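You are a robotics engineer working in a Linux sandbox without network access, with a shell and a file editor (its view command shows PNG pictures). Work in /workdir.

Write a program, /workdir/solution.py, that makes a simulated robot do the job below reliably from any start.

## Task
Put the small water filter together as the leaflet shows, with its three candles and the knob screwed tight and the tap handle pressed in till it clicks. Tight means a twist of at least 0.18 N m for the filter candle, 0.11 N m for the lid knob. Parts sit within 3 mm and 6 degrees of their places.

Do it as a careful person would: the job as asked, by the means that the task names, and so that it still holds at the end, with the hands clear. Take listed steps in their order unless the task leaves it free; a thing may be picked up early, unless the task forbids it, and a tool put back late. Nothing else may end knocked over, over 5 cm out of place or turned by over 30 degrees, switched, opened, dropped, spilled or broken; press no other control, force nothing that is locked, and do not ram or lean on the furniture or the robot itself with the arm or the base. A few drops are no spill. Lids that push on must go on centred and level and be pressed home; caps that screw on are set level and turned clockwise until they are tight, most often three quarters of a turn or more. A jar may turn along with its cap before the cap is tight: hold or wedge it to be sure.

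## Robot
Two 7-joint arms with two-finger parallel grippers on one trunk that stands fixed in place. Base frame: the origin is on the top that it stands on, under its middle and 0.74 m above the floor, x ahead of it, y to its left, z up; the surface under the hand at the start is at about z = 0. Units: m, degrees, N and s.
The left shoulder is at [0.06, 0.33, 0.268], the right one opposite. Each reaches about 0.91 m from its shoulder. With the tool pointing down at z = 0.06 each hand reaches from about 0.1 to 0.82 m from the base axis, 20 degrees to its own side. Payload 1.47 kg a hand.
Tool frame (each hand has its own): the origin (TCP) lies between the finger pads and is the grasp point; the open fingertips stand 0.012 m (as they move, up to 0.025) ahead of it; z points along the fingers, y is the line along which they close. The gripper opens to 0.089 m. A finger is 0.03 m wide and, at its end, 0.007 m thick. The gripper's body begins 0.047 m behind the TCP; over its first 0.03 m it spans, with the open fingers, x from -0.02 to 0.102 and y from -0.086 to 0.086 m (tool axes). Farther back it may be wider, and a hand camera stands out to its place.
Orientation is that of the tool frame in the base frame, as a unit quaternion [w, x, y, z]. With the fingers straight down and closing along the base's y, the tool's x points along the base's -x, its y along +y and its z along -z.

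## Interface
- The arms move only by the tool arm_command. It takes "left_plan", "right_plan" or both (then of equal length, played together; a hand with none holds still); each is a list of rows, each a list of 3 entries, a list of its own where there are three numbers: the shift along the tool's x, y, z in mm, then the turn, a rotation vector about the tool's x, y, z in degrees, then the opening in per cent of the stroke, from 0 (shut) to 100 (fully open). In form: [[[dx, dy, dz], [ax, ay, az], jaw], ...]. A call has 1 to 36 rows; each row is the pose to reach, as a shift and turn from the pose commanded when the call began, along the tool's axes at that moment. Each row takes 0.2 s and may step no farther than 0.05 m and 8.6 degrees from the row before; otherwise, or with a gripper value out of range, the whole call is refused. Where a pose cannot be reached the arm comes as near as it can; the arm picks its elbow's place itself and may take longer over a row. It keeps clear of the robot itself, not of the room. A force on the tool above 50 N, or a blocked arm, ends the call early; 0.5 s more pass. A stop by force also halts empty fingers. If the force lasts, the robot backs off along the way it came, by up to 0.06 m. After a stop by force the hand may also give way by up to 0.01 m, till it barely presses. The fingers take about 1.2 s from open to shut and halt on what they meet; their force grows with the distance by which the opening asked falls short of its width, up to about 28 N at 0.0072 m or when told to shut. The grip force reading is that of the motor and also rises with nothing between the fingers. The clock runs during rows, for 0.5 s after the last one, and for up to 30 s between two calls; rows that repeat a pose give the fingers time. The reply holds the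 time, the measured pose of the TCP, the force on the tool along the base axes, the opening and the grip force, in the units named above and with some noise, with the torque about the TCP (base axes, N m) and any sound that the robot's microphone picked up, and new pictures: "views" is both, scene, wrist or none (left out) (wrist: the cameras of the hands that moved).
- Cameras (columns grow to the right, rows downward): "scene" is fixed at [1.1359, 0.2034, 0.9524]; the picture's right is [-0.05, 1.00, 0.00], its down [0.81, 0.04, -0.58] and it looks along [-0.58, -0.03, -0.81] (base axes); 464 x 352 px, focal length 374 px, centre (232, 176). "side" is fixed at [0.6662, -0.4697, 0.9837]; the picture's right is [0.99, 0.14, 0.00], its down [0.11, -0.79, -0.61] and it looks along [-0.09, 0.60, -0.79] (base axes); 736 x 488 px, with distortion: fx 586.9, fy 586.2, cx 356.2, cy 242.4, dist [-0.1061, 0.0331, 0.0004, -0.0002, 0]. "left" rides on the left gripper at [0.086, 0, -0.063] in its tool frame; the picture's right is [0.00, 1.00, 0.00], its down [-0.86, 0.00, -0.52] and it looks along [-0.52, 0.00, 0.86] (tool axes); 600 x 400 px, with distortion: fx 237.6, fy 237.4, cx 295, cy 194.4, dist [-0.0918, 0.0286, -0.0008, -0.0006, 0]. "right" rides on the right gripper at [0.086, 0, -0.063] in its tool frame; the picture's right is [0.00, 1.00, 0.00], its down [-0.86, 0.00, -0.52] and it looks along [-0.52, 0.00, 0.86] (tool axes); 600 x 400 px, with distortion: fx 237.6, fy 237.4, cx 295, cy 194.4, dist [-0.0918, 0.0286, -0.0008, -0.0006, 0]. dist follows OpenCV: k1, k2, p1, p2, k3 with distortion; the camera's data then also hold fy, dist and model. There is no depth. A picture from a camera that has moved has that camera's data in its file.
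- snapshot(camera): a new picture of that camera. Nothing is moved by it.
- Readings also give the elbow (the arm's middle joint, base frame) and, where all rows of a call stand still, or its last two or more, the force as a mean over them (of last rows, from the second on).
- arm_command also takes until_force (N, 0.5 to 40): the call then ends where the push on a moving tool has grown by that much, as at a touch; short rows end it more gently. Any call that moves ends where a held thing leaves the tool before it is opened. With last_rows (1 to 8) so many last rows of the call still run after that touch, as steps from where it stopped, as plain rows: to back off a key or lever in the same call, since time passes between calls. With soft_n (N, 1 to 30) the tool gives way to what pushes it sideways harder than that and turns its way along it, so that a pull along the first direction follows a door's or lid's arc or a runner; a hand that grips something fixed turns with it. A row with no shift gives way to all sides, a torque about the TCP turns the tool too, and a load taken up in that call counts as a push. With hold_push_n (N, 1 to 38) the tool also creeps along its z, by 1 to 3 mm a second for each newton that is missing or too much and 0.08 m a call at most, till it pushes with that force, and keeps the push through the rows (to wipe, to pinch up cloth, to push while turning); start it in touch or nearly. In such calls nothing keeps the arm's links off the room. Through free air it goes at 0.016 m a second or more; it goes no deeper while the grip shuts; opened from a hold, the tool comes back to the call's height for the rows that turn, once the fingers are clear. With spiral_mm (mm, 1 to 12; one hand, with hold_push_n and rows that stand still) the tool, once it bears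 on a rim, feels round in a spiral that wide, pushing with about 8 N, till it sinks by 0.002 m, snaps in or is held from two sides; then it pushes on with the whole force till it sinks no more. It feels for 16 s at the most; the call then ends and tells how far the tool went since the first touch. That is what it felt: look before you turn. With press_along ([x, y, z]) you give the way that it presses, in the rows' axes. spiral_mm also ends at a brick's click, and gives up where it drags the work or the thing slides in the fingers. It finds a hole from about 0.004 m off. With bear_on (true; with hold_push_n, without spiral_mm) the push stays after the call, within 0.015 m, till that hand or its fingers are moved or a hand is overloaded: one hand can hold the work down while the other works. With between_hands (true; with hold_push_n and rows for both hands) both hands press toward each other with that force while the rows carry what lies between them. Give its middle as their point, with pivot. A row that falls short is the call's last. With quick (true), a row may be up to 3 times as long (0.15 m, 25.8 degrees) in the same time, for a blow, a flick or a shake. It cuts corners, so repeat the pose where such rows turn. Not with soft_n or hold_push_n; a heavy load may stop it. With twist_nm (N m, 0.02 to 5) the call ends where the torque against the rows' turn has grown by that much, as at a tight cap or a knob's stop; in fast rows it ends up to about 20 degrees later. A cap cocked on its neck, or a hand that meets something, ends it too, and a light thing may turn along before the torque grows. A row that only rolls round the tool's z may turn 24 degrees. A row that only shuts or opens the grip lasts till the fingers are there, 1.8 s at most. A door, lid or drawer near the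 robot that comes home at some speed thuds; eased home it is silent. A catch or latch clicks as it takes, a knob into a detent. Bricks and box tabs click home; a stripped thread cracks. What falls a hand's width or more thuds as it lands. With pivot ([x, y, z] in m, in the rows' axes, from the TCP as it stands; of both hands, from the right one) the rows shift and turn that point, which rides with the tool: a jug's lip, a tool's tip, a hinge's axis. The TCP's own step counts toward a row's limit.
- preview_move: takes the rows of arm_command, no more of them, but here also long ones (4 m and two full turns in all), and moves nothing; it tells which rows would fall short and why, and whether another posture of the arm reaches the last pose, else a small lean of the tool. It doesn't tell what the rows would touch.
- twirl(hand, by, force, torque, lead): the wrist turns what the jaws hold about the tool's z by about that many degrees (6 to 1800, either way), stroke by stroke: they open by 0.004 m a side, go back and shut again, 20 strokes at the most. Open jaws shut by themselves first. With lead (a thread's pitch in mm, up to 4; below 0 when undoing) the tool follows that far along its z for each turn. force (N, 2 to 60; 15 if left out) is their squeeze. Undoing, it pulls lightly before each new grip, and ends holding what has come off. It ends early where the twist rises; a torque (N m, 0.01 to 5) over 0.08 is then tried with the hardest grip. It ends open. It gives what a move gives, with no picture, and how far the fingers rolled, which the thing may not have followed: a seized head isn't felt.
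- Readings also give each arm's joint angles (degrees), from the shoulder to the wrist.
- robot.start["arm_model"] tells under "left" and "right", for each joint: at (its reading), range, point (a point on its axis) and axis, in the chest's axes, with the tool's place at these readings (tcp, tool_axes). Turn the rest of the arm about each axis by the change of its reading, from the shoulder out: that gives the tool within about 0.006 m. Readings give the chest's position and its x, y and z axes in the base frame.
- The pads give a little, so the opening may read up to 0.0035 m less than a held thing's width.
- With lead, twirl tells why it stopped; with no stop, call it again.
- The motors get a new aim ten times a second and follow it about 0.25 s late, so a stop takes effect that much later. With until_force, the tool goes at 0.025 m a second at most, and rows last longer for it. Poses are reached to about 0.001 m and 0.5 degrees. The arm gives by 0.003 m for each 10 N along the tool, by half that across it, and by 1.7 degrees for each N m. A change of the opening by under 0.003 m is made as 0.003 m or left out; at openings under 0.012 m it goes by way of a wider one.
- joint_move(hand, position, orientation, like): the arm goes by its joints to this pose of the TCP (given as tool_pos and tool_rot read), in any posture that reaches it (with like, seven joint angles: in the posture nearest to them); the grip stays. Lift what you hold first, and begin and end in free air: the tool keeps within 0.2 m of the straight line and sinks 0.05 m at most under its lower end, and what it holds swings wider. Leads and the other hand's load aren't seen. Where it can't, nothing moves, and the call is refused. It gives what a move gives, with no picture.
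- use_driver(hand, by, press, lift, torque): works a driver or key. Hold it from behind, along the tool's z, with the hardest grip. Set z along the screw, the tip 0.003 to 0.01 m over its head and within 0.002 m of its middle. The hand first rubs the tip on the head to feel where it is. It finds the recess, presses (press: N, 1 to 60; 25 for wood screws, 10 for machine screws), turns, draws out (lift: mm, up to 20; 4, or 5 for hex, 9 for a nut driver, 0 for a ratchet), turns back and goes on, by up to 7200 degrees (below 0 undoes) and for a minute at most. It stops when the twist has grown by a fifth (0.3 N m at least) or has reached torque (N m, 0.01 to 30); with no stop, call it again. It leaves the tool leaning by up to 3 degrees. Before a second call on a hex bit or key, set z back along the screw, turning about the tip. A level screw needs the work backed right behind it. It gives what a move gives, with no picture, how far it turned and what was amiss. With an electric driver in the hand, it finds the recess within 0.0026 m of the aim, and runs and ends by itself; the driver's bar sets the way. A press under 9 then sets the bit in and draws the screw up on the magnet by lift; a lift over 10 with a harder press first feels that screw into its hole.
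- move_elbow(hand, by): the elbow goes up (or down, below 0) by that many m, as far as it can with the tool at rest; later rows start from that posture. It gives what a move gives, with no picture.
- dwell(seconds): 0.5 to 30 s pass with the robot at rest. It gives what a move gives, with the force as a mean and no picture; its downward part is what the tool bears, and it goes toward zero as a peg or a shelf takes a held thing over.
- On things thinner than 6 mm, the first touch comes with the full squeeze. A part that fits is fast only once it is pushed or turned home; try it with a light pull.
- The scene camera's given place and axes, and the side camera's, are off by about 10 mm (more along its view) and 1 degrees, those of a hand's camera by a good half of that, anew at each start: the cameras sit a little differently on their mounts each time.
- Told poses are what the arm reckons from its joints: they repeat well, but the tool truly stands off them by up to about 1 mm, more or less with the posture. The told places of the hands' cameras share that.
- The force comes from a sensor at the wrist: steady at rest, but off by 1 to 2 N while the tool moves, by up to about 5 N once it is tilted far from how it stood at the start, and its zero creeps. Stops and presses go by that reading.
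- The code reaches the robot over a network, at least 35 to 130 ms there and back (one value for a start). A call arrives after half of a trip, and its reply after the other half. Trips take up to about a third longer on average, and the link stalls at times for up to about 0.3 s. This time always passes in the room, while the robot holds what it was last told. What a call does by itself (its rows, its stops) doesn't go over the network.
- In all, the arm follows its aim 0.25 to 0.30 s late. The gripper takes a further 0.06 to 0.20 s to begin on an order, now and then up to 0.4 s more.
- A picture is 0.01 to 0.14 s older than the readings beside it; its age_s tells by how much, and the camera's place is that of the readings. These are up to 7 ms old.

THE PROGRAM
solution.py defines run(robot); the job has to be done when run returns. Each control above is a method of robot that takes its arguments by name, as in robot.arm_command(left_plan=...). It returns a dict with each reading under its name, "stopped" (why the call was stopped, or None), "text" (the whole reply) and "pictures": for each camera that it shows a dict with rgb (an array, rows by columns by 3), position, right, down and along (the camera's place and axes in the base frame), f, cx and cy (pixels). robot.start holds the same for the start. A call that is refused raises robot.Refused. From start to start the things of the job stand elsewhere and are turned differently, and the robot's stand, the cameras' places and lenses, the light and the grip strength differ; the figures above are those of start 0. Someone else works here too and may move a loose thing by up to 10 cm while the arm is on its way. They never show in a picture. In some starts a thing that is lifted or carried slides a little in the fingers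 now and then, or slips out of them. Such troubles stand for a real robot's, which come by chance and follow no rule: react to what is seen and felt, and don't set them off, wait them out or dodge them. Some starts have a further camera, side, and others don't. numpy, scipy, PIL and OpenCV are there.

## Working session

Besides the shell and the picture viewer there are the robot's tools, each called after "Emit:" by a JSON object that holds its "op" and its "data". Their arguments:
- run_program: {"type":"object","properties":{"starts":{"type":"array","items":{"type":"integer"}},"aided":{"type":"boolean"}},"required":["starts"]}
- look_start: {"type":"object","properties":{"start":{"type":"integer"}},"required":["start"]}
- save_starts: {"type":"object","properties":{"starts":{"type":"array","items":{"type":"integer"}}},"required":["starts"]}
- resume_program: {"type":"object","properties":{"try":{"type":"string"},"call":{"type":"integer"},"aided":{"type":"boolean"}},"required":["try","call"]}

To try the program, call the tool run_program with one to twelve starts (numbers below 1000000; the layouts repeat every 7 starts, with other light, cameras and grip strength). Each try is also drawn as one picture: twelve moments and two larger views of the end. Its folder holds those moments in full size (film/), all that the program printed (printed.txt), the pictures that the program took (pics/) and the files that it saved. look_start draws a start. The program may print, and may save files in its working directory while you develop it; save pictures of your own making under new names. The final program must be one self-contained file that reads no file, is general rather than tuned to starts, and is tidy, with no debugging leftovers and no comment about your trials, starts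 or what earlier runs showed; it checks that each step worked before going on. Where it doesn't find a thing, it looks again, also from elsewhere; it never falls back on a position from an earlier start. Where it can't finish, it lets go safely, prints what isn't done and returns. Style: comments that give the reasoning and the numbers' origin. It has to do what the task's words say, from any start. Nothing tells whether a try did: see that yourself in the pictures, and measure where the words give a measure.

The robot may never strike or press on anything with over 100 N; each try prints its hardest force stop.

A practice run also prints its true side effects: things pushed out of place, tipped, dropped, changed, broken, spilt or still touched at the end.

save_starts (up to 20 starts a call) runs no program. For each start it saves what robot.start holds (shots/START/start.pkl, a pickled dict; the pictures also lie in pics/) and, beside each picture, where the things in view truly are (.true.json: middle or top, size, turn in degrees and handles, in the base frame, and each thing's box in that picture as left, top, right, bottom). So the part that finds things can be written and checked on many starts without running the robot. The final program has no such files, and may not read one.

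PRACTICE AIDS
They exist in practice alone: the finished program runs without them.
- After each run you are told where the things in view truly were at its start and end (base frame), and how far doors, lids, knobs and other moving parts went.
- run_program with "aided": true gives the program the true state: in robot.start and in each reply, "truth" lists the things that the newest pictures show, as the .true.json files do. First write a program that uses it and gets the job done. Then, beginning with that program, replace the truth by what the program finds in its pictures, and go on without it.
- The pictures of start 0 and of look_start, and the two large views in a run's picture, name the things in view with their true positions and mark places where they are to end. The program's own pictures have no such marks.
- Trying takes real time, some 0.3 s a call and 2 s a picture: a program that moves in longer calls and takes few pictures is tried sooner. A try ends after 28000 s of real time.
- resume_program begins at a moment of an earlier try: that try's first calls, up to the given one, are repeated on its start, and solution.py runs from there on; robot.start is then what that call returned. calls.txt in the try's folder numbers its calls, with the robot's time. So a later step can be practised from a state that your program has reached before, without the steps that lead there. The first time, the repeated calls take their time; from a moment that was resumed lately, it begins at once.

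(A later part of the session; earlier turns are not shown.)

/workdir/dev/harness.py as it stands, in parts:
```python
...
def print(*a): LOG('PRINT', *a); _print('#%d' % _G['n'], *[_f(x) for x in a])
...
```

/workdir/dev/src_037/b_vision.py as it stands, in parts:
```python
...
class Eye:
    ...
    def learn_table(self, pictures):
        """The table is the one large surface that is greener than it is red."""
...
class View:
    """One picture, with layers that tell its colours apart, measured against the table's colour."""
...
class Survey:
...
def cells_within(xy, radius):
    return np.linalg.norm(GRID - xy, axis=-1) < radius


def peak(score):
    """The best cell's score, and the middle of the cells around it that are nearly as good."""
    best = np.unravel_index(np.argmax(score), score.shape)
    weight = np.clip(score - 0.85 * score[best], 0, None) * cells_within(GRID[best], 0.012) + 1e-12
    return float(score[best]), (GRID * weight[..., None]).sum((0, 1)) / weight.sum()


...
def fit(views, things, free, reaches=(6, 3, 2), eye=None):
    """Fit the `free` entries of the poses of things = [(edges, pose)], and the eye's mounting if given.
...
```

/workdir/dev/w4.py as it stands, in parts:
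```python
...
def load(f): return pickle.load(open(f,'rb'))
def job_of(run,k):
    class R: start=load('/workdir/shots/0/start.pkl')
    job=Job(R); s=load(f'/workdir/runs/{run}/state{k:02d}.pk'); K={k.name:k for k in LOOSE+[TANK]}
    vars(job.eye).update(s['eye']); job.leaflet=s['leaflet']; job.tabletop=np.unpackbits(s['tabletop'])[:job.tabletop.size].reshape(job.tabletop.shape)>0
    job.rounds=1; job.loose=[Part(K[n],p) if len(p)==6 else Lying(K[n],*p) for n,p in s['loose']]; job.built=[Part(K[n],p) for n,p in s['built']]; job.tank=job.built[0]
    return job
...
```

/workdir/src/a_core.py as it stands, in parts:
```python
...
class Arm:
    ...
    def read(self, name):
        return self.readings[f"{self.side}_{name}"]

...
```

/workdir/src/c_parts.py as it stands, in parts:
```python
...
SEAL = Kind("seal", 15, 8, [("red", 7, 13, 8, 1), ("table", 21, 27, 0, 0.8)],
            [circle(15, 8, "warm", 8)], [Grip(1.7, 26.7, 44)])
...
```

Emit:
{"op": "run_program", "data": {"starts": [30,31,32,33,34,35,36,37,38,39], "aided": true}}

```text
start 30: the program ran to its end; ended at 1345 s after 888 calls; force stops 0; side effects: none; picture: runs/038_start30/film.png
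truly, at the start (base frame, m): small filter tank middle [0.418, 0.039, 0.068], turned 50.0 degrees; mineral cartridge middle [0.671, 0.512, 0.049], turned 157.0 degrees; candle plate middle [0.619, 0.286, 0.017], turned 135.0 degrees; candle seal middle [0.667, 0.045, 0.004], turned 41.0 degrees; candle seal middle [0.602, -0.013, 0.004], turned -25.0 degrees; candle seal middle [0.612, 0.095, 0.004], turned 125.0 degrees; large gasket middle [0.163, 0.091, 0.029], turned -18.0 degrees; upper chamber middle [0.274, -0.117, 0.058], turned -38.0 degrees; strainer middle [0.163, 0.091, 0.012], turned -18.0 degrees; small filter lid middle [0.748, 0.156, 0.022], turned -136.0 degrees; tap handle middle [0.492, 0.141, 0.018], turned -34.0 degrees; filter candle middle [0.756, 0.392, 0.043], turned 128.0 degrees; filter candle middle [0.606, 0.437, 0.043], turned 122.0 degrees; filter candle middle [0.466, 0.204, 0.043], turned -74.0 degrees; lid knob middle [0.562, 0.202, 0.011], turned -45.0 degrees; water filter leaflet middle [0.383, 0.479, 0.133], turned 51.0 degrees
truly, at the end (base frame, m): small filter tank middle [0.418, 0.04, 0.068], turned 50.0 degrees; mineral cartridge middle [0.671, 0.512, 0.049], turned 157.0 degrees; candle plate middle [0.702, 0.288, 0.019], turned 99.0 degrees; candle seal middle [0.666, 0.282, 0.018], turned -134.0 degrees; candle seal middle [0.714, 0.321, 0.017], turned 93.0 degrees; candle seal middle [0.641, 0.301, 0.027], turned -104.0 degrees; large gasket middle [0.163, 0.091, 0.029], turned -18.0 degrees; upper chamber middle [0.274, -0.117, 0.058], turned -38.0 degrees; strainer middle [0.163, 0.091, 0.012], turned -18.0 degrees; small filter lid middle [0.748, 0.156, 0.022], turned -136.0 degrees; tap handle middle [0.492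, 0.141, 0.018], turned -34.0 degrees; filter candle middle [0.756, 0.392, 0.043], turned 128.0 degrees; filter candle middle [0.606, 0.437, 0.043], turned 122.0 degrees; filter candle middle [0.466, 0.204, 0.043], turned -74.0 degrees; lid knob middle [0.562, 0.202, 0.011], turned -45.0 degrees; water filter leaflet middle [0.383, 0.479, 0.133], turned 51.0 degrees
#0 plan [0, 3, 4, 5, 6, 7]
#97 the candle plate: own drop of the plate from 124
#221 seal 2: own drop of the seal from 18
#332 seal 2: stopped in row 1 (left hand): the held thing left the tool
#397 seal 3: the fingers met something beside the seal
#463 seal 3: the fingers met something beside the seal
#529 seal 3: the fingers met something beside the seal
#597 seal 3: the fingers met something beside the seal
#665 seal 3: the fingers met something beside the seal
#733 seal 3: the fingers met something beside the seal
#842 seal 3: the fingers met something beside the seal
#884 seal 3: the plate is not seen where it should be
#884 Not done: seal 3, candle 1
end at 888 1345.1 real 1457

start 31: the program ran to its end; ended at 1312 s after 825 calls; force stops 0; side effects: none; picture: runs/038_start31/film.png
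truly, at the start (base frame, m): small filter tank middle [0.457, 0.075, 0.068], turned 57.0 degrees; mineral cartridge middle [0.64, 0.508, 0.049], turned 141.0 degrees; candle plate middle [0.603, 0.306, 0.017], turned 134.0 degrees; candle seal middle [0.637, 0.03, 0.004], turned 25.0 degrees; candle seal middle [0.616, 0.149, 0.004], turned -45.0 degrees; candle seal middle [0.647, 0.111, 0.004], turned 134.0 degrees; large gasket middle [0.221, 0.029, 0.029], turned -25.0 degrees; upper chamber middle [0.386, -0.156, 0.058], turned -55.0 degrees; strainer middle [0.221, 0.029, 0.012], turned -25.0 degrees; small filter lid middle [0.736, 0.191, 0.022], turned -130.0 degrees; tap handle middle [0.561, 0.195, 0.018], turned -59.0 degrees; filter candle middle [0.57, 0.446, 0.043], turned 156.0 degrees; filter candle middle [0.721, 0.36, 0.043], turned 161.0 degrees; filter candle middle [0.431, 0.273, 0.043], turned -35.0 degrees; lid knob middle [0.508, 0.246, 0.011], turned -55.0 degrees; water filter leaflet middle [0.395, 0.513, 0.133], turned 50.0 degrees
truly, at the end (base frame, m): small filter tank middle [0.457, 0.075, 0.068], turned 57.0 degrees; mineral cartridge middle [0.64, 0.508, 0.049], turned 141.0 degrees; candle plate middle [0.434, 0.09, 0.144], turned 59.0 degrees; candle seal middle [0.637, 0.03, 0.004], turned 25.0 degrees; candle seal middle [0.616, 0.149, 0.004], turned -45.0 degrees; candle seal middle [0.647, 0.111, 0.004], turned 134.0 degrees; large gasket middle [0.221, 0.029, 0.029], turned -25.0 degrees; upper chamber middle [0.386, -0.156, 0.058], turned -55.0 degrees; strainer middle [0.221, 0.029, 0.012], turned -25.0 degrees; small filter lid middle [0.736, 0.191, 0.022], turned -130.0 degrees; tap handle middle [0.561, 0.195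, 0.018], turned -59.0 degrees; filter candle middle [0.465, 0.107, 0.195], turned 84.0 degrees; filter candle middle [0.403, 0.109, 0.195], turned 97.0 degrees; filter candle middle [0.368, 0.169, 0.02], turned -79.0 degrees; lid knob middle [0.508, 0.246, 0.011], turned -55.0 degrees; water filter leaflet middle [0.395, 0.513, 0.133], turned 50.0 degrees
#0 plan [0, 3, 7, 8, 9, 11]
#92 the candle plate: stopped in row 6 (left hand): the held thing left the tool
#218 candle 1: own drop of the candle from 121
#355 candle 3: the candle lies where it cannot be taken
#419 candle 3: the candle lies where it cannot be taken
#483 candle 3: the candle lies where it cannot be taken
#556 candle 3: the fingers met something beside the candle
#620 candle 3: the candle lies where it cannot be taken
#692 candle 3: the fingers met something beside the candle
#757 candle 3: the candle lies where it cannot be taken
#821 candle 3: the candle lies where it cannot be taken
#821 Not done: candle 3, the gasket
end at 825 1312.2 real 1299

start 32: the program ran to its end; ended at 1103 s after 744 calls; force stops 0; side effects: none; picture: runs/038_start32/film.png
truly, at the start (base frame, m): small filter tank middle [0.446, 0.065, 0.068], turned 51.0 degrees; mineral cartridge middle [0.585, 0.518, 0.049], turned 130.0 degrees; candle plate middle [0.617, 0.307, 0.017], turned 135.0 degrees; candle seal middle [0.645, -0.011, 0.004], turned 67.0 degrees; candle seal middle [0.575, 0.116, 0.004], turned -38.0 degrees; candle seal middle [0.692, 0.06, 0.004], turned 134.0 degrees; large gasket middle [0.198, -0.004, 0.029], turned -25.0 degrees; upper chamber middle [0.371, -0.105, 0.058], turned -46.0 degrees; strainer middle [0.198, -0.004, 0.012], turned -25.0 degrees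; small filter lid middle [0.755, 0.172, 0.022], turned -149.0 degrees; tap handle middle [0.524, 0.165, 0.018], turned -45.0 degrees; filter candle middle [0.719, 0.362, 0.043], turned 139.0 degrees; filter candle middle [0.646, 0.461, 0.043], turned 153.0 degrees; filter candle middle [0.485, 0.245, 0.043], turned -74.0 degrees; lid knob middle [0.562, 0.202, 0.011], turned -45.0 degrees; water filter leaflet middle [0.379, 0.543, 0.133], turned 46.0 degrees
truly, at the end (base frame, m): small filter tank middle [0.446, 0.065, 0.068], turned 51.0 degrees; mineral cartridge middle [0.585, 0.518, 0.049], turned 130.0 degrees; candle plate middle [0.424, 0.084, 0.144], turned 50.0 degrees; candle seal middle [0.645, -0.011, 0.004], turned 67.0 degrees; candle seal middle [0.575, 0.116, 0.004], turned -38.0 degrees; candle seal middle [0.692, 0.06, 0.004], turned 134.0 degrees; large gasket middle [0.198, -0.004, 0.029], turned -25.0 degrees; upper chamber middle [0.352, -0.125, 0.058], turned -12.0 degrees; strainer middle [0.198, -0.004, 0.012], turned -25.0 degrees; small filter lid middle [0.755, 0.172, 0.022], turned -149.0 degrees; tap handle middle [0.524, 0.165, 0.018], turned -45.0 degrees; filter candle middle [0.719, 0.362, 0.043], turned 139.0 degrees; filter candle middle [0.646, 0.461, 0.043], turned 153.0 degrees; filter candle middle [0.485, 0.245, 0.043], turned -74.0 degrees; lid knob middle [0.562, 0.202, 0.011], turned -45.0 degrees
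#0 plan [0, 3, 12, 13, 14, 15]
#135 the chamber: the chamber met no seat
#211 the chamber: the fingers did not close on the chamber as they should
#302 the chamber: the chamber is not there, only the rim below it
#348 the chamber: the chamber is not there, only the rim below it
#458 the chamber: the chamber met no seat
#549 the chamber: the chamber met no seat
#640 the chamber: the chamber met no seat
#730 the chamber: the chamber met no seat
#730 Not done: the chamber, the strainer, the lid, the knob
end at 744 1102.7 real 1182

start 33: the program ran to its end; ended at 1133 s after 712 calls; force stops 0; side effects: none; picture: runs/038_start33/film.png
truly, at the start (base frame, m): small filter tank middle [0.44, 0.051, 0.068], turned 68.0 degrees; mineral cartridge middle [0.644, 0.496, 0.049], turned 159.0 degrees; candle plate middle [0.619, 0.286, 0.017], turned 135.0 degrees; candle seal middle [0.614, 0.008, 0.004], turned 43.0 degrees; candle seal middle [0.598, 0.11, 0.004], turned -32.0 degrees; candle seal middle [0.647, -0.031, 0.004], turned 116.0 degrees; large gasket middle [0.137, 0.069, 0.029], turned -30.0 degrees; upper chamber middle [0.325, -0.125, 0.058], turned -49.0 degrees; strainer middle [0.137, 0.069, 0.012], turned -30.0 degrees; small filter lid middle [0.743, 0.141, 0.022], turned -135.0 degrees; tap handle middle [0.515, 0.169, 0.018], turned -58.0 degrees; filter candle middle [0.738, 0.442, 0.043], turned 130.0 degrees; filter candle middle [0.561, 0.418, 0.043], turned 160.0 degrees; filter candle middle [0.386, 0.255, 0.043], turned -78.0 degrees; lid knob middle [0.562, 0.202, 0.011], turned -45.0 degrees; water filter leaflet middle [0.402, 0.496, 0.133], turned 42.0 degrees
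truly, at the end (base frame, m): small filter tank middle [0.44, 0.051, 0.068], turned 68.0 degrees; mineral cartridge middle [0.644, 0.496, 0.049], turned 159.0 degrees; candle plate middle [0.413, 0.06, 0.144], turned 68.0 degrees; candle seal middle [0.614, 0.008, 0.004], turned 43.0 degrees; candle seal middle [0.598, 0.11, 0.004], turned -32.0 degrees; candle seal middle [0.647, -0.031, 0.004], turned 116.0 degrees; large gasket middle [0.413, 0.061, 0.144], turned 45.0 degrees; upper chamber middle [0.325, -0.125, 0.058], turned -49.0 degrees; strainer middle [0.139, 0.07, 0.012], turned -30.0 degrees; small filter lid middle [0.743, 0.141, 0.022], turned -135.0 degrees; tap handle middle [0.55, 0.08, 0.011], turned -28.0 degrees; filter candle middle [0.38, 0.074, 0.195], turned -88.0 degrees; filter candle middle [0.442, 0.082, 0.195], turned 87.0 degrees; filter candle middle [0.418, 0.025, 0.195], turned -21.0 degrees; lid knob middle [0.562, 0.202, 0.011], turned -45.0 degrees
#0 plan [0, 3, 7, 8, 9, 11]
#139 candle 1: own drop of the candle from 119
#239 candle 2: own drop of the candle from 53
#310 candle 2: stopped in row 6 (left hand): the held thing left the tool
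#586 the gasket: own drop of the gasket from 43
#650 the gasket: the fingers met something beside the gasket
#708 The filter is put together.
end at 712 1132.8 real 1196

start 34: the program ran to its end; ended at 1065 s after 685 calls; force stops 0; side effects: none; picture: runs/038_start34/film.png
truly, at the start (base frame, m): small filter tank middle [0.396, 0.016, 0.068], turned 70.0 degrees; mineral cartridge middle [0.551, 0.414, 0.049], turned 148.0 degrees; candle plate middle [0.583, 0.251, 0.017], turned 135.0 degrees; candle seal middle [0.602, -0.034, 0.004], turned 20.0 degrees; candle seal middle [0.532, 0.097, 0.004], turned -82.0 degrees; candle seal middle [0.658, 0.006, 0.004], turned 130.0 degrees; large gasket middle [0.147, 0.087, 0.029], turned -43.0 degrees; upper chamber middle [0.235, -0.134, 0.058], turned -45.0 degrees; strainer middle [0.147, 0.087, 0.012], turned -43.0 degrees; small filter lid middle [0.696, 0.125, 0.022], turned -131.0 degrees; tap handle middle [0.475, 0.136, 0.018], turned -49.0 degrees; filter candle middle [0.688, 0.428, 0.043], turned 139.0 degrees; filter candle middle [0.632, 0.362, 0.043], turned 127.0 degrees; filter candle middle [0.449, 0.208, 0.043], turned -35.0 degrees; lid knob middle [0.527, 0.166, 0.011], turned -45.0 degrees; water filter leaflet middle [0.371, 0.51, 0.133], turned 57.0 degrees
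truly, at the end (base frame, m): small filter tank middle [0.396, 0.016, 0.068], turned 70.0 degrees; mineral cartridge middle [0.551, 0.414, 0.049], turned 148.0 degrees; candle plate middle [0.368, 0.026, 0.144], turned 70.0 degrees; candle seal middle [0.334, 0.038, 0.143], turned -163.0 degrees; candle seal middle [0.395, 0.05, 0.143], turned 5.0 degrees; candle seal middle [0.334, 0.038, 0.151], turned -45.0 degrees; large gasket middle [0.147, 0.087, 0.029], turned -43.0 degrees; upper chamber middle [0.235, -0.134, 0.058], turned -45.0 degrees; strainer middle [0.147, 0.087, 0.012], turned -43.0 degrees; small filter lid middle [0.696, 0.125, 0.022], turned -131.0 degrees; tap handle middle [0.475, 0.136, 0.018], turned -49.0 degrees; filter candle middle [0.688, 0.428, 0.043], turned 139.0 degrees; filter candle middle [0.632, 0.362, 0.043], turned 127.0 degrees; filter candle middle [0.449, 0.208, 0.043], turned -35.0 degrees; lid knob middle [0.527, 0.166, 0.011], turned -45.0 degrees
#0 plan [0, 3, 4, 5, 6, 7]
#96 the candle plate: own drop of the plate from 122
#218 seal 2: own drop of the seal from 14
#279 seal 2: the plate is not seen where it should be
#371 seal 2: the seal did not go down its stud
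#424 seal 2: the fingers met something beside the seal
#503 seal 2: stopped in row 1 (left hand): the held thing left the tool
#562 seal 2: stopped in row 1 (left hand): the held thing left the tool
#626 seal 2: the seal did not go down its stud
#680 seal 2: the fingers did not close on the seal as they should
#680 Not done: seal 2, seal 3, candle 1
end at 685 1065.2 real 1294

start 35: the program ran to its end; ended at 1092 s after 708 calls; force stops 0; side effects: none; picture: runs/038_start35/film.png
truly, at the start (base frame, m): small filter tank middle [0.443, 0.085, 0.068], turned 53.0 degrees; mineral cartridge middle [0.588, 0.43, 0.049], turned 140.0 degrees; candle plate middle [0.619, 0.286, 0.017], turned 135.0 degrees; candle seal middle [0.594, -0.023, 0.004], turned 19.0 degrees; candle seal middle [0.598, 0.112, 0.004], turned -60.0 degrees; candle seal middle [0.654, 0.0, 0.004], turned 139.0 degrees; large gasket middle [0.177, 0.011, 0.029], turned -53.0 degrees; upper chamber middle [0.35, -0.079, 0.058], turned -53.0 degrees; strainer middle [0.177, 0.011, 0.012], turned -53.0 degrees; small filter lid middle [0.756, 0.162, 0.022], turned -137.0 degrees; tap handle middle [0.514, 0.242, 0.018], turned -60.0 degrees; filter candle middle [0.633, 0.504, 0.043], turned 162.0 degrees; filter candle middle [0.686, 0.452, 0.043], turned 159.0 degrees; filter candle middle [0.45, 0.276, 0.043], turned -55.0 degrees; lid knob middle [0.562, 0.202, 0.011], turned -45.0 degrees; water filter leaflet middle [0.4, 0.522, 0.133], turned 55.0 degrees
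truly, at the end (base frame, m): small filter tank middle [0.443, 0.085, 0.068], turned 53.0 degrees; mineral cartridge middle [0.588, 0.43, 0.049], turned 140.0 degrees; candle plate middle [0.418, 0.102, 0.144], turned 52.0 degrees; candle seal middle [0.594, -0.023, 0.004], turned 19.0 degrees; candle seal middle [0.598, 0.112, 0.004], turned -60.0 degrees; candle seal middle [0.654, 0.0, 0.004], turned 139.0 degrees; large gasket middle [0.177, 0.011, 0.029], turned -53.0 degrees; upper chamber middle [0.337, -0.102, 0.058], turned 74.0 degrees; strainer middle [0.177, 0.011, 0.012], turned -53.0 degrees; small filter lid middle [0.756, 0.162, 0.022], turned -137.0 degrees; tap handle middle [0.514, 0.242, 0.018], turned -60.0 degrees; filter candle middle [0.633, 0.504, 0.043], turned 162.0 degrees; filter candle middle [0.686, 0.452, 0.043], turned 159.0 degrees; filter candle middle [0.45, 0.276, 0.043], turned -55.0 degrees; lid knob middle [0.562, 0.202, 0.011], turned -45.0 degrees
#0 plan [0, 3, 12, 13, 14, 15]
#126 the chamber: the fingers did not close on the chamber as they should
#204 the chamber: the chamber met no seat
#295 the chamber: the chamber met no seat
#384 the chamber: the chamber met no seat
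#494 the chamber: the chamber is not there, only the rim below it
#540 the chamber: the chamber is not there, only the rim below it
#589 the chamber: the chamber is neither on the table nor on the filter
#694 the chamber: the chamber met no seat
#694 Not done: the chamber, the strainer, the lid, the knob
end at 708 1092.3 real 1151

start 36: the program ran to its end; ended at 672 s after 462 calls; force stops 0; side effects: none; picture: runs/038_start36/film.png
truly, at the start (base frame, m): small filter tank middle [0.424, 0.05, 0.068], turned 65.0 degrees; mineral cartridge middle [0.633, 0.467, 0.049], turned 148.0 degrees; candle plate middle [0.619, 0.286, 0.017], turned 135.0 degrees; candle seal middle [0.648, -0.002, 0.004], turned 18.0 degrees; candle seal middle [0.583, 0.133, 0.004], turned -44.0 degrees; candle seal middle [0.604, 0.065, 0.004], turned 164.0 degrees; large gasket middle [0.137, 0.055, 0.029], turned -43.0 degrees; upper chamber middle [0.296, -0.12, 0.058], turned -11.0 degrees; strainer middle [0.137, 0.055, 0.012], turned -43.0 degrees; small filter lid middle [0.729, 0.157, 0.022], turned -135.0 degrees; tap handle middle [0.508, 0.162, 0.018], turned -30.0 degrees; filter candle middle [0.759, 0.415, 0.043], turned 119.0 degrees; filter candle middle [0.712, 0.356, 0.043], turned 112.0 degrees; filter candle middle [0.455, 0.23, 0.043], turned -42.0 degrees; lid knob middle [0.562, 0.202, 0.011], turned -45.0 degrees; water filter leaflet middle [0.405, 0.482, 0.133], turned 46.0 degrees
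truly, at the end (base frame, m): small filter tank middle [0.424, 0.05, 0.068], turned 65.0 degrees; mineral cartridge middle [0.633, 0.467, 0.049], turned 148.0 degrees; candle plate middle [0.399, 0.062, 0.144], turned 66.0 degrees; candle seal middle [0.648, -0.002, 0.004], turned 18.0 degrees; candle seal middle [0.583, 0.133, 0.004], turned -44.0 degrees; candle seal middle [0.604, 0.065, 0.004], turned 164.0 degrees; large gasket middle [0.399, 0.064, 0.144], turned 22.0 degrees; upper chamber middle [0.398, 0.062, 0.206], turned 151.0 degrees; strainer middle [0.137, 0.054, 0.012], turned -42.0 degrees; small filter lid middle [0.729, 0.157, 0.022], turned -135.0 degrees; tap handle middle [0.508, 0.162, 0.018], turned -30.0 degrees; filter candle middle [0.402, 0.027, 0.195], turned 34.0 degrees; filter candle middle [0.366, 0.077, 0.195], turned 39.0 degrees; filter candle middle [0.428, 0.084, 0.195], turned -96.0 degrees; lid knob middle [0.562, 0.202, 0.011], turned -45.0 degrees
#0 plan [0, 3, 7, 8, 9, 11, 12]
#258 the gasket: own drop of the gasket from 42
#337 the chamber: own drop of the chamber from 117
#459 The filter is put together.
end at 462 672.0 real 709

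start 37: the program ran to its end; ended at 1231 s after 743 calls; force stops 0; side effects: none; picture: runs/038_start37/film.png
truly, at the start (base frame, m): small filter tank middle [0.418, 0.039, 0.068], turned 50.0 degrees; mineral cartridge middle [0.671, 0.512, 0.049], turned 157.0 degrees; candle plate middle [0.619, 0.286, 0.017], turned 135.0 degrees; candle seal middle [0.667, 0.045, 0.004], turned 41.0 degrees; candle seal middle [0.602, -0.013, 0.004], turned -25.0 degrees; candle seal middle [0.612, 0.095, 0.004], turned 125.0 degrees; large gasket middle [0.163, 0.091, 0.029], turned -18.0 degrees; upper chamber middle [0.274, -0.117, 0.058], turned -38.0 degrees; strainer middle [0.163, 0.091, 0.012], turned -18.0 degrees; small filter lid middle [0.748, 0.156, 0.022], turned -136.0 degrees; tap handle middle [0.492, 0.141, 0.018], turned -34.0 degrees; filter candle middle [0.756, 0.392, 0.043], turned 128.0 degrees; filter candle middle [0.606, 0.437, 0.043], turned 122.0 degrees; filter candle middle [0.466, 0.204, 0.043], turned -74.0 degrees; lid knob middle [0.562, 0.202, 0.011], turned -45.0 degrees; water filter leaflet middle [0.383, 0.479, 0.133], turned 51.0 degrees
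truly, at the end (base frame, m): small filter tank middle [0.418, 0.039, 0.068], turned 50.0 degrees; mineral cartridge middle [0.671, 0.512, 0.049], turned 157.0 degrees; candle plate middle [0.395, 0.059, 0.144], turned 52.0 degrees; candle seal middle [0.667, 0.045, 0.004], turned 41.0 degrees; candle seal middle [0.602, -0.013, 0.004], turned -25.0 degrees; candle seal middle [0.612, 0.095, 0.004], turned 125.0 degrees; large gasket middle [0.163, 0.091, 0.029], turned -18.0 degrees; upper chamber middle [0.26, -0.128, 0.058], turned -5.0 degrees; strainer middle [0.163, 0.091, 0.012], turned -18.0 degrees; small filter lid middle [0.748, 0.156, 0.022], turned -136.0 degrees; tap handle middle [0.492, 0.141, 0.018], turned -34.0 degrees; filter candle middle [0.756, 0.392, 0.043], turned 128.0 degrees; filter candle middle [0.606, 0.437, 0.043], turned 122.0 degrees; filter candle middle [0.466, 0.204, 0.043], turned -74.0 degrees; lid knob middle [0.562, 0.202, 0.011], turned -45.0 degrees
#0 plan [0, 3, 12, 13, 14, 15]
#133 the chamber: the chamber met no seat
#220 the chamber: the chamber met no seat
#306 the chamber: the chamber met no seat
#390 the chamber: the chamber met no seat
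#476 the chamber: the chamber met no seat
#558 the chamber: the chamber met no seat
#644 the chamber: the chamber met no seat
#728 the chamber: the chamber met no seat
#728 Not done: the chamber, the strainer, the lid, the knob
end at 743 1231.1 real 1333

start 38: the program ran to its end; ended at 726 s after 487 calls; force stops 0; side effects: none; picture: runs/038_start38/film.png
truly, at the start (base frame, m): small filter tank middle [0.457, 0.075, 0.068], turned 57.0 degrees; mineral cartridge middle [0.64, 0.508, 0.049], turned 141.0 degrees; candle plate middle [0.603, 0.306, 0.017], turned 134.0 degrees; candle seal middle [0.637, 0.03, 0.004], turned 25.0 degrees; candle seal middle [0.616, 0.149, 0.004], turned -45.0 degrees; candle seal middle [0.647, 0.111, 0.004], turned 134.0 degrees; large gasket middle [0.221, 0.029, 0.029], turned -25.0 degrees; upper chamber middle [0.386, -0.156, 0.058], turned -55.0 degrees; strainer middle [0.221, 0.029, 0.012], turned -25.0 degrees; small filter lid middle [0.736, 0.191, 0.022], turned -130.0 degrees; tap handle middle [0.561, 0.195, 0.018], turned -59.0 degrees; filter candle middle [0.57, 0.446, 0.043], turned 156.0 degrees; filter candle middle [0.721, 0.36, 0.043], turned 161.0 degrees; filter candle middle [0.431, 0.273, 0.043], turned -35.0 degrees; lid knob middle [0.508, 0.246, 0.011], turned -55.0 degrees; water filter leaflet middle [0.395, 0.513, 0.133], turned 50.0 degrees
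truly, at the end (base frame, m): small filter tank middle [0.457, 0.075, 0.068], turned 57.0 degrees; mineral cartridge middle [0.64, 0.508, 0.049], turned 141.0 degrees; candle plate middle [0.432, 0.09, 0.144], turned 57.0 degrees; candle seal middle [0.637, 0.03, 0.004], turned 25.0 degrees; candle seal middle [0.616, 0.149, 0.004], turned -45.0 degrees; candle seal middle [0.647, 0.111, 0.004], turned 134.0 degrees; large gasket middle [0.431, 0.091, 0.144], turned 25.0 degrees; upper chamber middle [0.431, 0.091, 0.206], turned 74.0 degrees; strainer middle [0.221, 0.03, 0.012], turned -25.0 degrees; small filter lid middle [0.736, 0.191, 0.022], turned -130.0 degrees; tap handle middle [0.561, 0.195, 0.018], turned -59.0 degrees; filter candle middle [0.401, 0.11, 0.195], turned 84.0 degrees; filter candle middle [0.43, 0.054, 0.195], turned 87.0 degrees; filter candle middle [0.464, 0.107, 0.195], turned -89.0 degrees; lid knob middle [0.508, 0.246, 0.011], turned -55.0 degrees
#0 plan [0, 3, 7, 8, 9, 11, 12]
#261 the gasket: own drop of the gasket from 85
#339 the chamber: own drop of the chamber from 129
#484 The filter is put together.
end at 487 725.9 real 806

start 39: the program ran to its end; ended at 945 s after 593 calls; force stops 0; side effects: none; picture: runs/038_start39/film.png
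truly, at the start (base frame, m): small filter tank middle [0.446, 0.065, 0.068], turned 51.0 degrees; mineral cartridge middle [0.584, 0.518, 0.049], turned 130.0 degrees; candle plate middle [0.617, 0.307, 0.017], turned 135.0 degrees; candle seal middle [0.645, -0.01, 0.004], turned 67.0 degrees; candle seal middle [0.575, 0.116, 0.004], turned -38.0 degrees; candle seal middle [0.692, 0.061, 0.004], turned 134.0 degrees; large gasket middle [0.198, -0.004, 0.029], turned -25.0 degrees; upper chamber middle [0.371, -0.105, 0.058], turned -46.0 degrees; strainer middle [0.198, -0.004, 0.012], turned -25.0 degrees; small filter lid middle [0.755, 0.172, 0.022], turned -149.0 degrees; tap handle middle [0.524, 0.165, 0.018], turned -45.0 degrees; filter candle middle [0.719, 0.362, 0.043], turned 139.0 degrees; filter candle middle [0.646, 0.461, 0.043], turned 153.0 degrees; filter candle middle [0.485, 0.245, 0.043], turned -74.0 degrees; lid knob middle [0.562, 0.202, 0.011], turned -45.0 degrees; water filter leaflet middle [0.379, 0.543, 0.133], turned 46.0 degrees
truly, at the end (base frame, m): small filter tank middle [0.446, 0.065, 0.068], turned 51.0 degrees; mineral cartridge middle [0.584, 0.518, 0.049], turned 130.0 degrees; candle plate middle [0.423, 0.084, 0.144], turned 53.0 degrees; candle seal middle [0.645, -0.01, 0.004], turned 67.0 degrees; candle seal middle [0.575, 0.116, 0.004], turned -38.0 degrees; candle seal middle [0.692, 0.061, 0.004], turned 134.0 degrees; large gasket middle [0.424, 0.083, 0.263], turned 79.0 degrees; upper chamber middle [0.424, 0.084, 0.197], turned 17.0 degrees; strainer middle [0.424, 0.083, 0.246], turned 80.0 degrees; small filter lid middle [0.755, 0.172, 0.022], turned -149.0 degrees; tap handle middle [0.524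, 0.165, 0.018], turned -45.0 degrees; filter candle middle [0.719, 0.362, 0.043], turned 139.0 degrees; filter candle middle [0.646, 0.461, 0.043], turned 153.0 degrees; filter candle middle [0.485, 0.245, 0.043], turned -74.0 degrees; lid knob middle [0.562, 0.202, 0.011], turned -45.0 degrees
#0 plan [0, 3, 12, 13, 14, 15]
#33 the first look round: the seals don't agree from view to view
#169 the chamber: the chamber met no seat
#281 the strainer: own drop of the strainer from 65
#323 the strainer: the strainer is not down in its seat
#369 the strainer: the fingers met something beside the strainer
#412 the strainer: the strainer is not down in its seat
#458 the strainer: the fingers met something beside the strainer
#501 the strainer: the strainer is not there, only the rim below it
#543 the strainer: the strainer is not down in its seat
#589 the strainer: the fingers met something beside the strainer
#589 Not done: the strainer, the lid, the knob
end at 593 944.6 real 1004
```

```bash
cd /workdir && cat > dev/h.sh <<'E'
#!/bin/bash
echo "== $1"; grep " aloft\|WHERE\|THINK\|PRINT\| righting\|set down\|seated\|filter moved\|seal seen\|gasket seen\|REFUSED" /workdir/runs/$1/log.txt | sed 's/  */ /g; s/ t[0-9]* / /; s/; the commanded.*//; s/\.[0-9]*\([] ]\)/\1/g' | awk '!/WHERE/ || ($0 ~ /WHERE/ && $0 !~ / [0-9][0-9]?\] tilt 0/)' | cut -c1-130 | head -${2:-30}
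E
chmod +x dev/h.sh; dev/h.sh 038_start30 22; dev/h.sh 038_start31 22; dev/h.sh 038_start33; dev/h.sh 038_start34 22;  dev/h.sh 038_start36;  dev/h.sh 038_start38; dev/h.sh 038_start39 16
```

```text
== 038_start30
#0 PRINT plan [0, 3, 4, 5, 6, 7]
#97 PRINT the candle plate: own drop of the plate from 124
#134 WHERE plate [ -0 -1 144 ] tilt 0 yaw 50
#134 THINK placed
#143 seated [-0 -0 ] -0.4598
#195 seal seen 1 -0.09264
#221 PRINT seal 2: own drop of the seal from 18
#274 aloft seal 913 0 [368 107 151] [-64 20]
#278 WHERE seal [271 -13 4 ] tilt 0 yaw 41
#278 WHERE seal [ 32 12 143 ] tilt 0 yaw 44
#278 WHERE seal [-26 47 150 ] tilt 146 yaw 111
#278 THINK [('Part', [273.0, -12.0, 4], 0), ('Lying', [-28.0, 49.0, 151], 20)]
#332 PRINT seal 2: stopped in row 1 (left hand): the held thing left the tool
#369 WHERE seal [-29 22 143 ] tilt 0 yaw 178
#369 WHERE seal [ 31 13 143 ] tilt 0 yaw 46
#369 WHERE seal [-33 52 153 ] tilt 124 yaw 154
#369 THINK placed
#385 seal seen 1 0.007364
#390 righting left [365 113 173] lean 30 50 [ 31 -28 0 161 38 25 -64] 7 27
#397 PRINT seal 3: the fingers met something beside the seal
#450 aloft seal 690 0 [364 110 153] [-56 88]
#454 WHERE seal [-29 23 143 ] tilt 0 yaw 179
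== 038_start31
#0 PRINT plan [0, 3, 7, 8, 9, 11]
#92 PRINT the candle plate: stopped in row 6 (left hand): the held thing left the tool
#129 WHERE plate [165 216 17 ] tilt 0 yaw 131
#129 THINK [('Lying', [166.0, 218.0, 19], 1)]
#194 seated [ 0 -0] -0.6746
#218 PRINT candle 1: own drop of the candle from 121
#254 WHERE candle [137 354 43 ] tilt 0 yaw 156
#254 WHERE candle [288 268 43 ] tilt 0 yaw 161
#254 WHERE candle [-65 77 20 ] tilt 90 yaw -79
#254 THINK [('Part', [287.0, 269.0, 43], 0), ('Part', [137.0, 353.0, 43], 0), ('Lying', [-65.0, 78.0, 20], 88)]
#355 PRINT candle 3: the candle lies where it cannot be taken
#392 WHERE candle [ 31 15 195 ] tilt 0 yaw 84
#392 WHERE candle [-31 16 195 ] tilt 0 yaw 97
#392 WHERE candle [-65 77 20 ] tilt 90 yaw -79
#392 THINK [('Lying', [-65.0, 78.0, 20], 90)]
#419 PRINT candle 3: the candle lies where it cannot be taken
#456 WHERE candle [ 31 15 195 ] tilt 0 yaw 84
#456 WHERE candle [-31 16 195 ] tilt 0 yaw 97
#456 WHERE candle [-65 77 20 ] tilt 90 yaw -79
#456 THINK [('Lying', [-65.0, 79.0, 20], 89)]
#483 PRINT candle 3: the candle lies where it cannot be taken
#520 WHERE candle [ 31 15 195 ] tilt 0 yaw 84
== 038_start33
#0 PRINT plan [0, 3, 7, 8, 9, 11]
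#115 seated [ 0 -0] 0.0123
#139 PRINT candle 1: own drop of the candle from 119
#175 WHERE candle [324 379 43 ] tilt 0 yaw 130
#175 WHERE candle [147 355 43 ] tilt 0 yaw 160
#175 WHERE candle [ 43 182 20 ] tilt 90 yaw 6
#175 THINK [('Part', [147.0, 355.0, 43], 0), ('Part', [323.0, 378.0, 43], 0), ('Lying', [44.0, 182.0, 20], 86)]
#239 PRINT candle 2: own drop of the candle from 53
#276 WHERE candle [ -0 194 20 ] tilt 90 yaw -178
#276 WHERE candle [ 28 21 195 ] tilt 0 yaw 87
#276 WHERE candle [ 44 182 20 ] tilt 90 yaw 4
#276 THINK [('Lying', [45.0, 183.0, 20], 89), ('Lying', [-1.0, 195.0, 20], 91)]
#303 righting left [461 196 32] lean 0 False [ 18 12 0 138 -0 28 111] 6 26
#310 PRINT candle 2: stopped in row 6 (left hand): the held thing left the tool
#347 WHERE candle [ -0 194 20 ] tilt 90 yaw -178
#347 WHERE candle [ 28 21 195 ] tilt 0 yaw 87
#347 WHERE candle [ 49 196 43 ] tilt 0 yaw 37
#347 THINK [('Lying', [-1.0, 195.0, 20], 90), ('Lying', [50.0, 197.0, 43], 1)]
#374 righting left [414 208 32] lean 0 False [ 18 5 0 148 0 25 110] 10 26
#384 set down [607 359 33] [ -3 30 0 109 0 39 -46]
#414 righting left [630 338 30] lean 30 60 [ -3 29 0 117 60 24 78] 51 39
#426 set down [595 334 61] [ 18 52 0 78 -45 92 141]
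#586 PRINT the gasket: own drop of the gasket from 43
#632 aloft gasket 2713 0 [413 60 150] [ -2 178]
#635 WHERE gasket [ -0 -1 144 ] tilt 0 yaw 45
#635 THINK [('Lying', [-0.0, -1.0, 150], 178)]
#644 righting left [474 42 170] lean 0 False [ 34 10 0 114 -0 55 -72] -7 9
#650 PRINT the gasket: the fingers met something beside the gasket
#696 aloft gasket 3270 0 [413 61 150] [103 1]
#699 WHERE gasket [ -0 -1 144 ] tilt 0 yaw 45
== 038_start34
#0 PRINT plan [0, 3, 4, 5, 6, 7]
#96 PRINT the candle plate: own drop of the plate from 122
#133 WHERE plate [ -1 0 144 ] tilt 0 yaw 70
#133 THINK placed
#142 seated [-1 0] -0.5849
#191 seal seen 1 0.2074
#218 PRINT seal 2: own drop of the seal from 14
#271 aloft seal 757 0 [332 38 157] [ 65 163]
#275 WHERE seal [-36 12 158 ] tilt 24 yaw -163
#275 WHERE seal [ 25 24 143 ] tilt 0 yaw 5
#275 WHERE seal [288 -19 4 ] tilt 0 yaw 130
#275 THINK [('Part', [289.0, -20.0, 4], 0), ('Lying', [-36.0, 12.0, 157], 164)]
#279 PRINT seal 2: the plate is not seen where it should be
#317 WHERE seal [-36 12 158 ] tilt 24 yaw -163
#317 WHERE seal [ 25 24 143 ] tilt 0 yaw 5
#317 WHERE seal [288 -19 4 ] tilt 0 yaw 130
#317 THINK [('Lying', [-36.0, 12.0, 157], 164), ('Part', [289.0, -20.0, 4], 0)]
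#371 seal seen 1 8.207
#371 PRINT seal 2: the seal did not go down its stud
#408 WHERE seal [-35 12 143 ] tilt 0 yaw -164
#408 WHERE seal [ 26 24 143 ] tilt 0 yaw 5
#408 WHERE seal [-35 13 151 ] tilt 0 yaw -45
== 038_start36
#0 PRINT plan [0, 3, 7, 8, 9, 11, 12]
#111 seated [ 0 -0] 0.9346
#258 PRINT the gasket: own drop of the gasket from 42
#304 aloft gasket 2225 0 [398 61 150] [-118 0]
#307 WHERE gasket [ -0 -1 144 ] tilt 0 yaw 23
#307 THINK placed
#316 gasket seen 0.98
#337 PRINT the chamber: own drop of the chamber from 117
#383 aloft chamber 5096 0 [398 65 214] [135 182]
#386 WHERE chamber [ 0 -1 212 ] tilt 10 yaw 69
#386 THINK [('Lying', [0.0, 3.0, 215], 178)]
#386 righting left [441 113 279] lean 0 2 [ 29 -7 0 116 -0 70 -14] 17 7
#394 set down [315 -96 123] [ 59 14 0 117 -0 51 -0]
#459 seated [-0 0] -0.8318
#459 PRINT The filter is put together.
== 038_start38
#0 PRINT plan [0, 3, 7, 8, 9, 11, 12]
#113 seated [-0 -0] -0.3268
#261 PRINT the gasket: own drop of the gasket from 85
#307 aloft gasket 2484 0 [431 91 148 ] [-162 0]
#310 WHERE gasket [ -1 -0 144 ] tilt 0 yaw 24
#310 THINK placed
#319 gasket seen 0.9488
#339 PRINT the chamber: own drop of the chamber from 129
#385 aloft chamber 3728 0 [431 94 214] [170 181]
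#388 WHERE chamber [ 0 -1 211 ] tilt 8 yaw 37
#388 THINK [('Lying', [-1.0, 3.0, 214], 179)]
#388 righting left [440 158 279] lean 0 1 [ 24 -11 0 120 -0 70 15] 24 7
#395 set down [ 353 -106 123] [ 56 18 0 111 0 51 1]
#484 seated [-0 0] -0.7642
#484 PRINT The filter is put together.
== 038_start39
#0 PRINT plan [0, 3, 12, 13, 14, 15]
#33 PRINT the first look round: the seals don't agree from view to view
#145 seated [0 0] -1.261
#169 PRINT the chamber: the chamber met no seat
#173 set down [529 309 119] [ 2 8 0 125 0 45 -1]
#264 seated [-1 0] -9.088
#281 PRINT the strainer: own drop of the strainer from 65
#317 WHERE strainer [ 0 -0 246 ] tilt 0 yaw 80
#317 THINK placed
#323 seated [ 3 -2] -30.66
#323 PRINT the strainer: the strainer is not down in its seat
#360 WHERE strainer [ 0 -0 246 ] tilt 0 yaw 80
#360 THINK [('Part', [2.0, -2.0, 224], 0)]
#369 PRINT the strainer: the fingers met something beside the strainer
#406 WHERE strainer [ 0 -0 246 ] tilt 0 yaw 80
#406 THINK placed
```

```bash
cd /workdir && grep "lie candle\| righting" runs/038_start31/log.txt | tail -4 | cut -c1-200; grep -A3 "agree" runs/038_start39/log.txt | head -5 | cut -c1-200; ls runs/038_start31/*.pkl | sed -n '60,66p'; cat dev/w7.py | head -30; python3 - <<'E'
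import pickle,glob,cv2,numpy as np
def im(f): return pickle.load(open(f,'rb'))['pic']['rgb']
a=[im(sorted(glob.glob(f'/workdir/runs/038_start{s}/*where.pkl'))[k]) for s,k in ((31,2),(30,1),(34,1),(36,1))]
a=[cv2.resize(x[:230,130:470],None,fx=1.8,fy=1.8,interpolation=cv2.INTER_CUBIC) for x in a]
cv2.imwrite('/workdir/tmp/x.png',np.vstack([np.hstack(a[:2]),np.hstack(a[2:])])[...,::-1])
E
```

```text
#726 t1140 lie candle [(0, 0.26), (10, 0.25), (13, 0.23), (90, 0.74)] [367.4 170.   19.9] [13.  90.1]
#757 t1200 lie candle [(0, 0.28), (0, 0.27), (0, 0.24), (90, 0.7)] [367.6 170.   19.9] [11.7 89.9]
#791 t1248 lie candle [(0, 0.24), (0, 0.23), (7, 0.23), (88, 0.57)] [367.7 170.   20. ] [11.5 88.3]
#821 t1304 lie candle [(0, 0.26), (0, 0.23), (3, 0.19), (89, 0.71)] [367.9 170.4  19.3] [12.6 89. ]
#33 t52 PRINT the first look round: the seals don't agree from view to view
#69 t105 found [('chamber', [371.0, -104.0], -1), ('gasket', [199.0, -3.0], -1), ('plate', [616.0, 307.0], -1), ('lid', [754.0, 173.0], -1), ('strainer', [198.0, -3.0], -1), ('cartridge', [584.0, 518.
#101 t159 ===== 1 the candle plate
#111 t173 check tank 0.97 [-0.66 -0.7   0.  ] [320.8   0.    0. ]
runs/038_start31/0263_02.pkl
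runs/038_start31/0271_02held.pkl
runs/038_start31/0279_02over.pkl
runs/038_start31/0295_03.pkl
runs/038_start31/0300_03.pkl
runs/038_start31/0310_03held.pkl
runs/038_start31/0318_03over.pkl
exec(open('/workdir/dev/w4.py').read().split("if __name__")[0])
exec('def eye_of'+open('/workdir/dev/vt.py').read().split('def eye_of')[1])
def hexcases():
    out=[]
    for run in sorted(glob.glob('/workdir/runs/03[14]_*')):
        for l in open(run+'/log.txt'):
            w=l.split()
            if len(w)>4 and w[2] in('pick','check') and w[3]=='candle':
                n=int(w[0][1:]); f=glob.glob(f'{run}/{n:04d}_*.pkl')[0]
                if '_10' in f.split('/')[-1]: continue
                d=load(f); v=View(d['pic'],eye_of(d))
                T=[t for t in d['truth'] if t['name']=='filter candle' and (w[2]=='pick')==(t['centre'][2]<.1)]
                want=v.tool_pos[:2]+v.tool_rot[:2,0]*.074
                t=min(T,key=lambda t:norm(np.array(t['centre'][:2])-want))
                out.append((run.split('/')[-1],n,w[2],float(w[4]),v,t))
    return out
if __name__=='__main__':
    C=sorted(hexcases(),key=lambda c:c[3]); ims=[]
    for run,n,k,s,v,t in C[:7]+C[-1:]:
        c=np.array(t['centre']); ims.append(redraw(v,[],c+UP*.043,45,300)); cv2.putText(ims[-1],f'{run} {n} {k} {s}',(3,15),0,.5,(0,255,255))
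    mosaic(ims,4); print(len(C))
```

View /workdir/tmp/x.png

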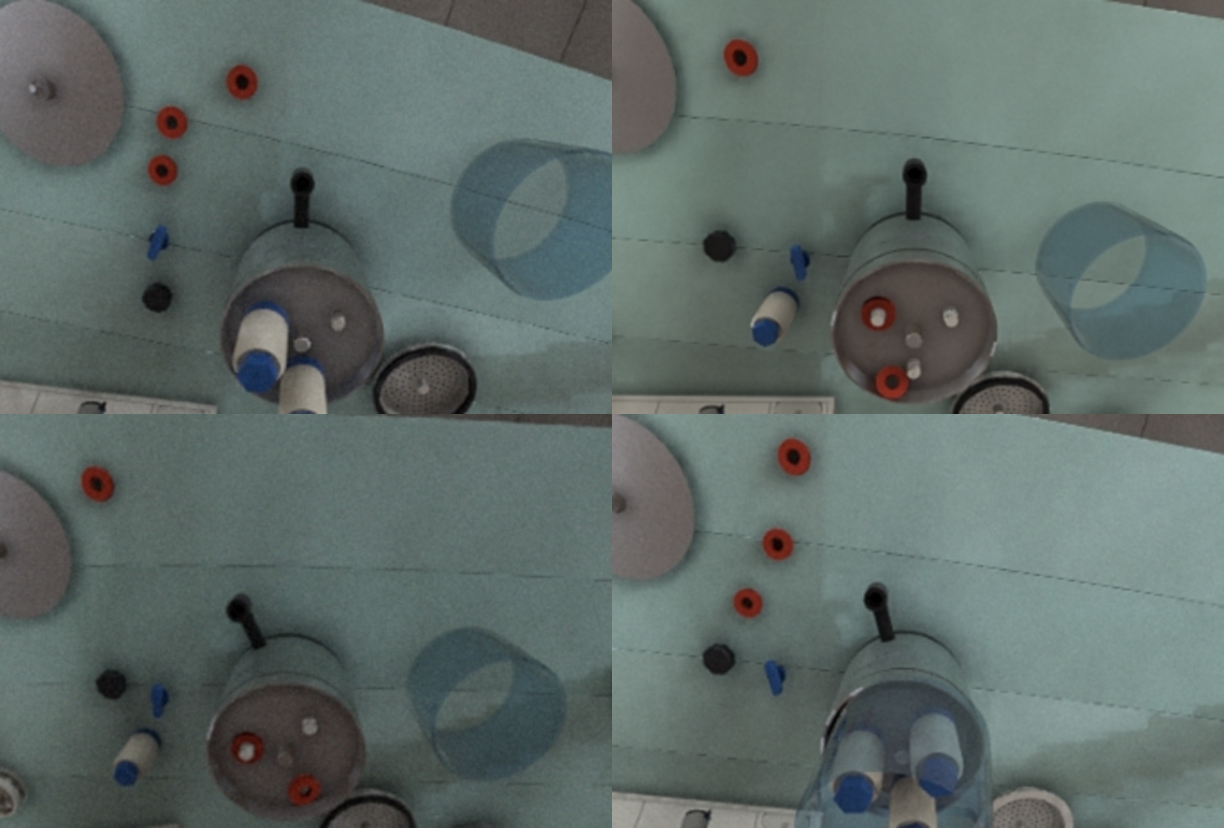

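```bash
cd /workdir && cat > dev/x4.py <<'E'
exec(open('/workdir/dev/w4.py').read().split("\nif __name__")[0])
run=sys.argv[1]; pics=[load(f)['pic'] for f in sorted(glob.glob(f'/workdir/runs/{run}/*_00.pkl'))[:10]]
job=job_of(run,1); job.eye.mount=np.zeros(6); job.eye.learn_table(pics); views=[View(p,job.eye) for p in pics]
S=[]
for view in views:
    score, peaks = Survey([view]).score(SEAL.marks), []
    for _ in range(3):
        peaks.append(peak(score)); score[cells_within(peaks[-1][1], 0.025)] = 0
    S.append(peaks); print([(round(v,2),np.round(xy*1000).tolist()) for v,xy in peaks])
seals = [[*xy, 0, 0, 0, 0] for value, xy in max(S, key=lambda peaks: sum(v for v, _ in peaks))]
poses, shares = fit(views, [(SEAL.outline, pose) for pose in seals], (X, Y), (14,9,5,2.5,2), job.eye); print(poses[:,:2]*1000,shares,job.eye.mount*1000)
print(job_of(run,1).eye.mount*1000)
E
python3 dev/x4.py 038_start39
```

```text
[(0.83, [563.0, 112.0]), (0.08, [552.0, 135.0]), (0.04, [537.0, 114.0])]
[(0.97, [572.0, 103.0]), (0.91, [690.0, 46.0]), (0.84, [643.0, -26.0])]
[(0.0, [777.0, 582.0]), (0.0, [746.0, 585.0]), (0.0, [680.0, 480.0])]
[(0.91, [578.0, 129.0]), (0.89, [695.0, 74.0]), (0.84, [647.0, 5.0])]
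[(0.98, [702.0, 67.0]), (0.97, [586.0, 123.0]), (0.96, [655.0, -4.0])]
[(0.97, [651.0, -20.0]), (0.96, [581.0, 106.0]), (0.95, [698.0, 50.0])]
[(0.91, [660.0, -11.0]), (0.83, [589.0, 115.0]), (0.82, [708.0, 60.0])]
[(0.0, [474.0, 133.0]), (0.0, [474.0, 133.0]), (0.0, [474.0, 133.0])]
[(0.01, [316.0, -397.0]), (0.0, [336.0, -380.0]), (0.0, [474.0, 133.0])]
[(0.94, [563.0, 121.0]), (0.83, [678.0, 66.0]), (0.79, [631.0, -4.0])]
[[701.6  71.1]
 [581.7 123.4]
 [656.1  -1.7]] [np.float64(0.5833333333333334), np.float64(0.5119047619047619), np.float64(0.5972222222222222)] [ -7.6  -2.1  -1.1  -6.8  27.3 -25.1]
[  3.9   0.    5.3 -10.7  12.8  -1.6]
```

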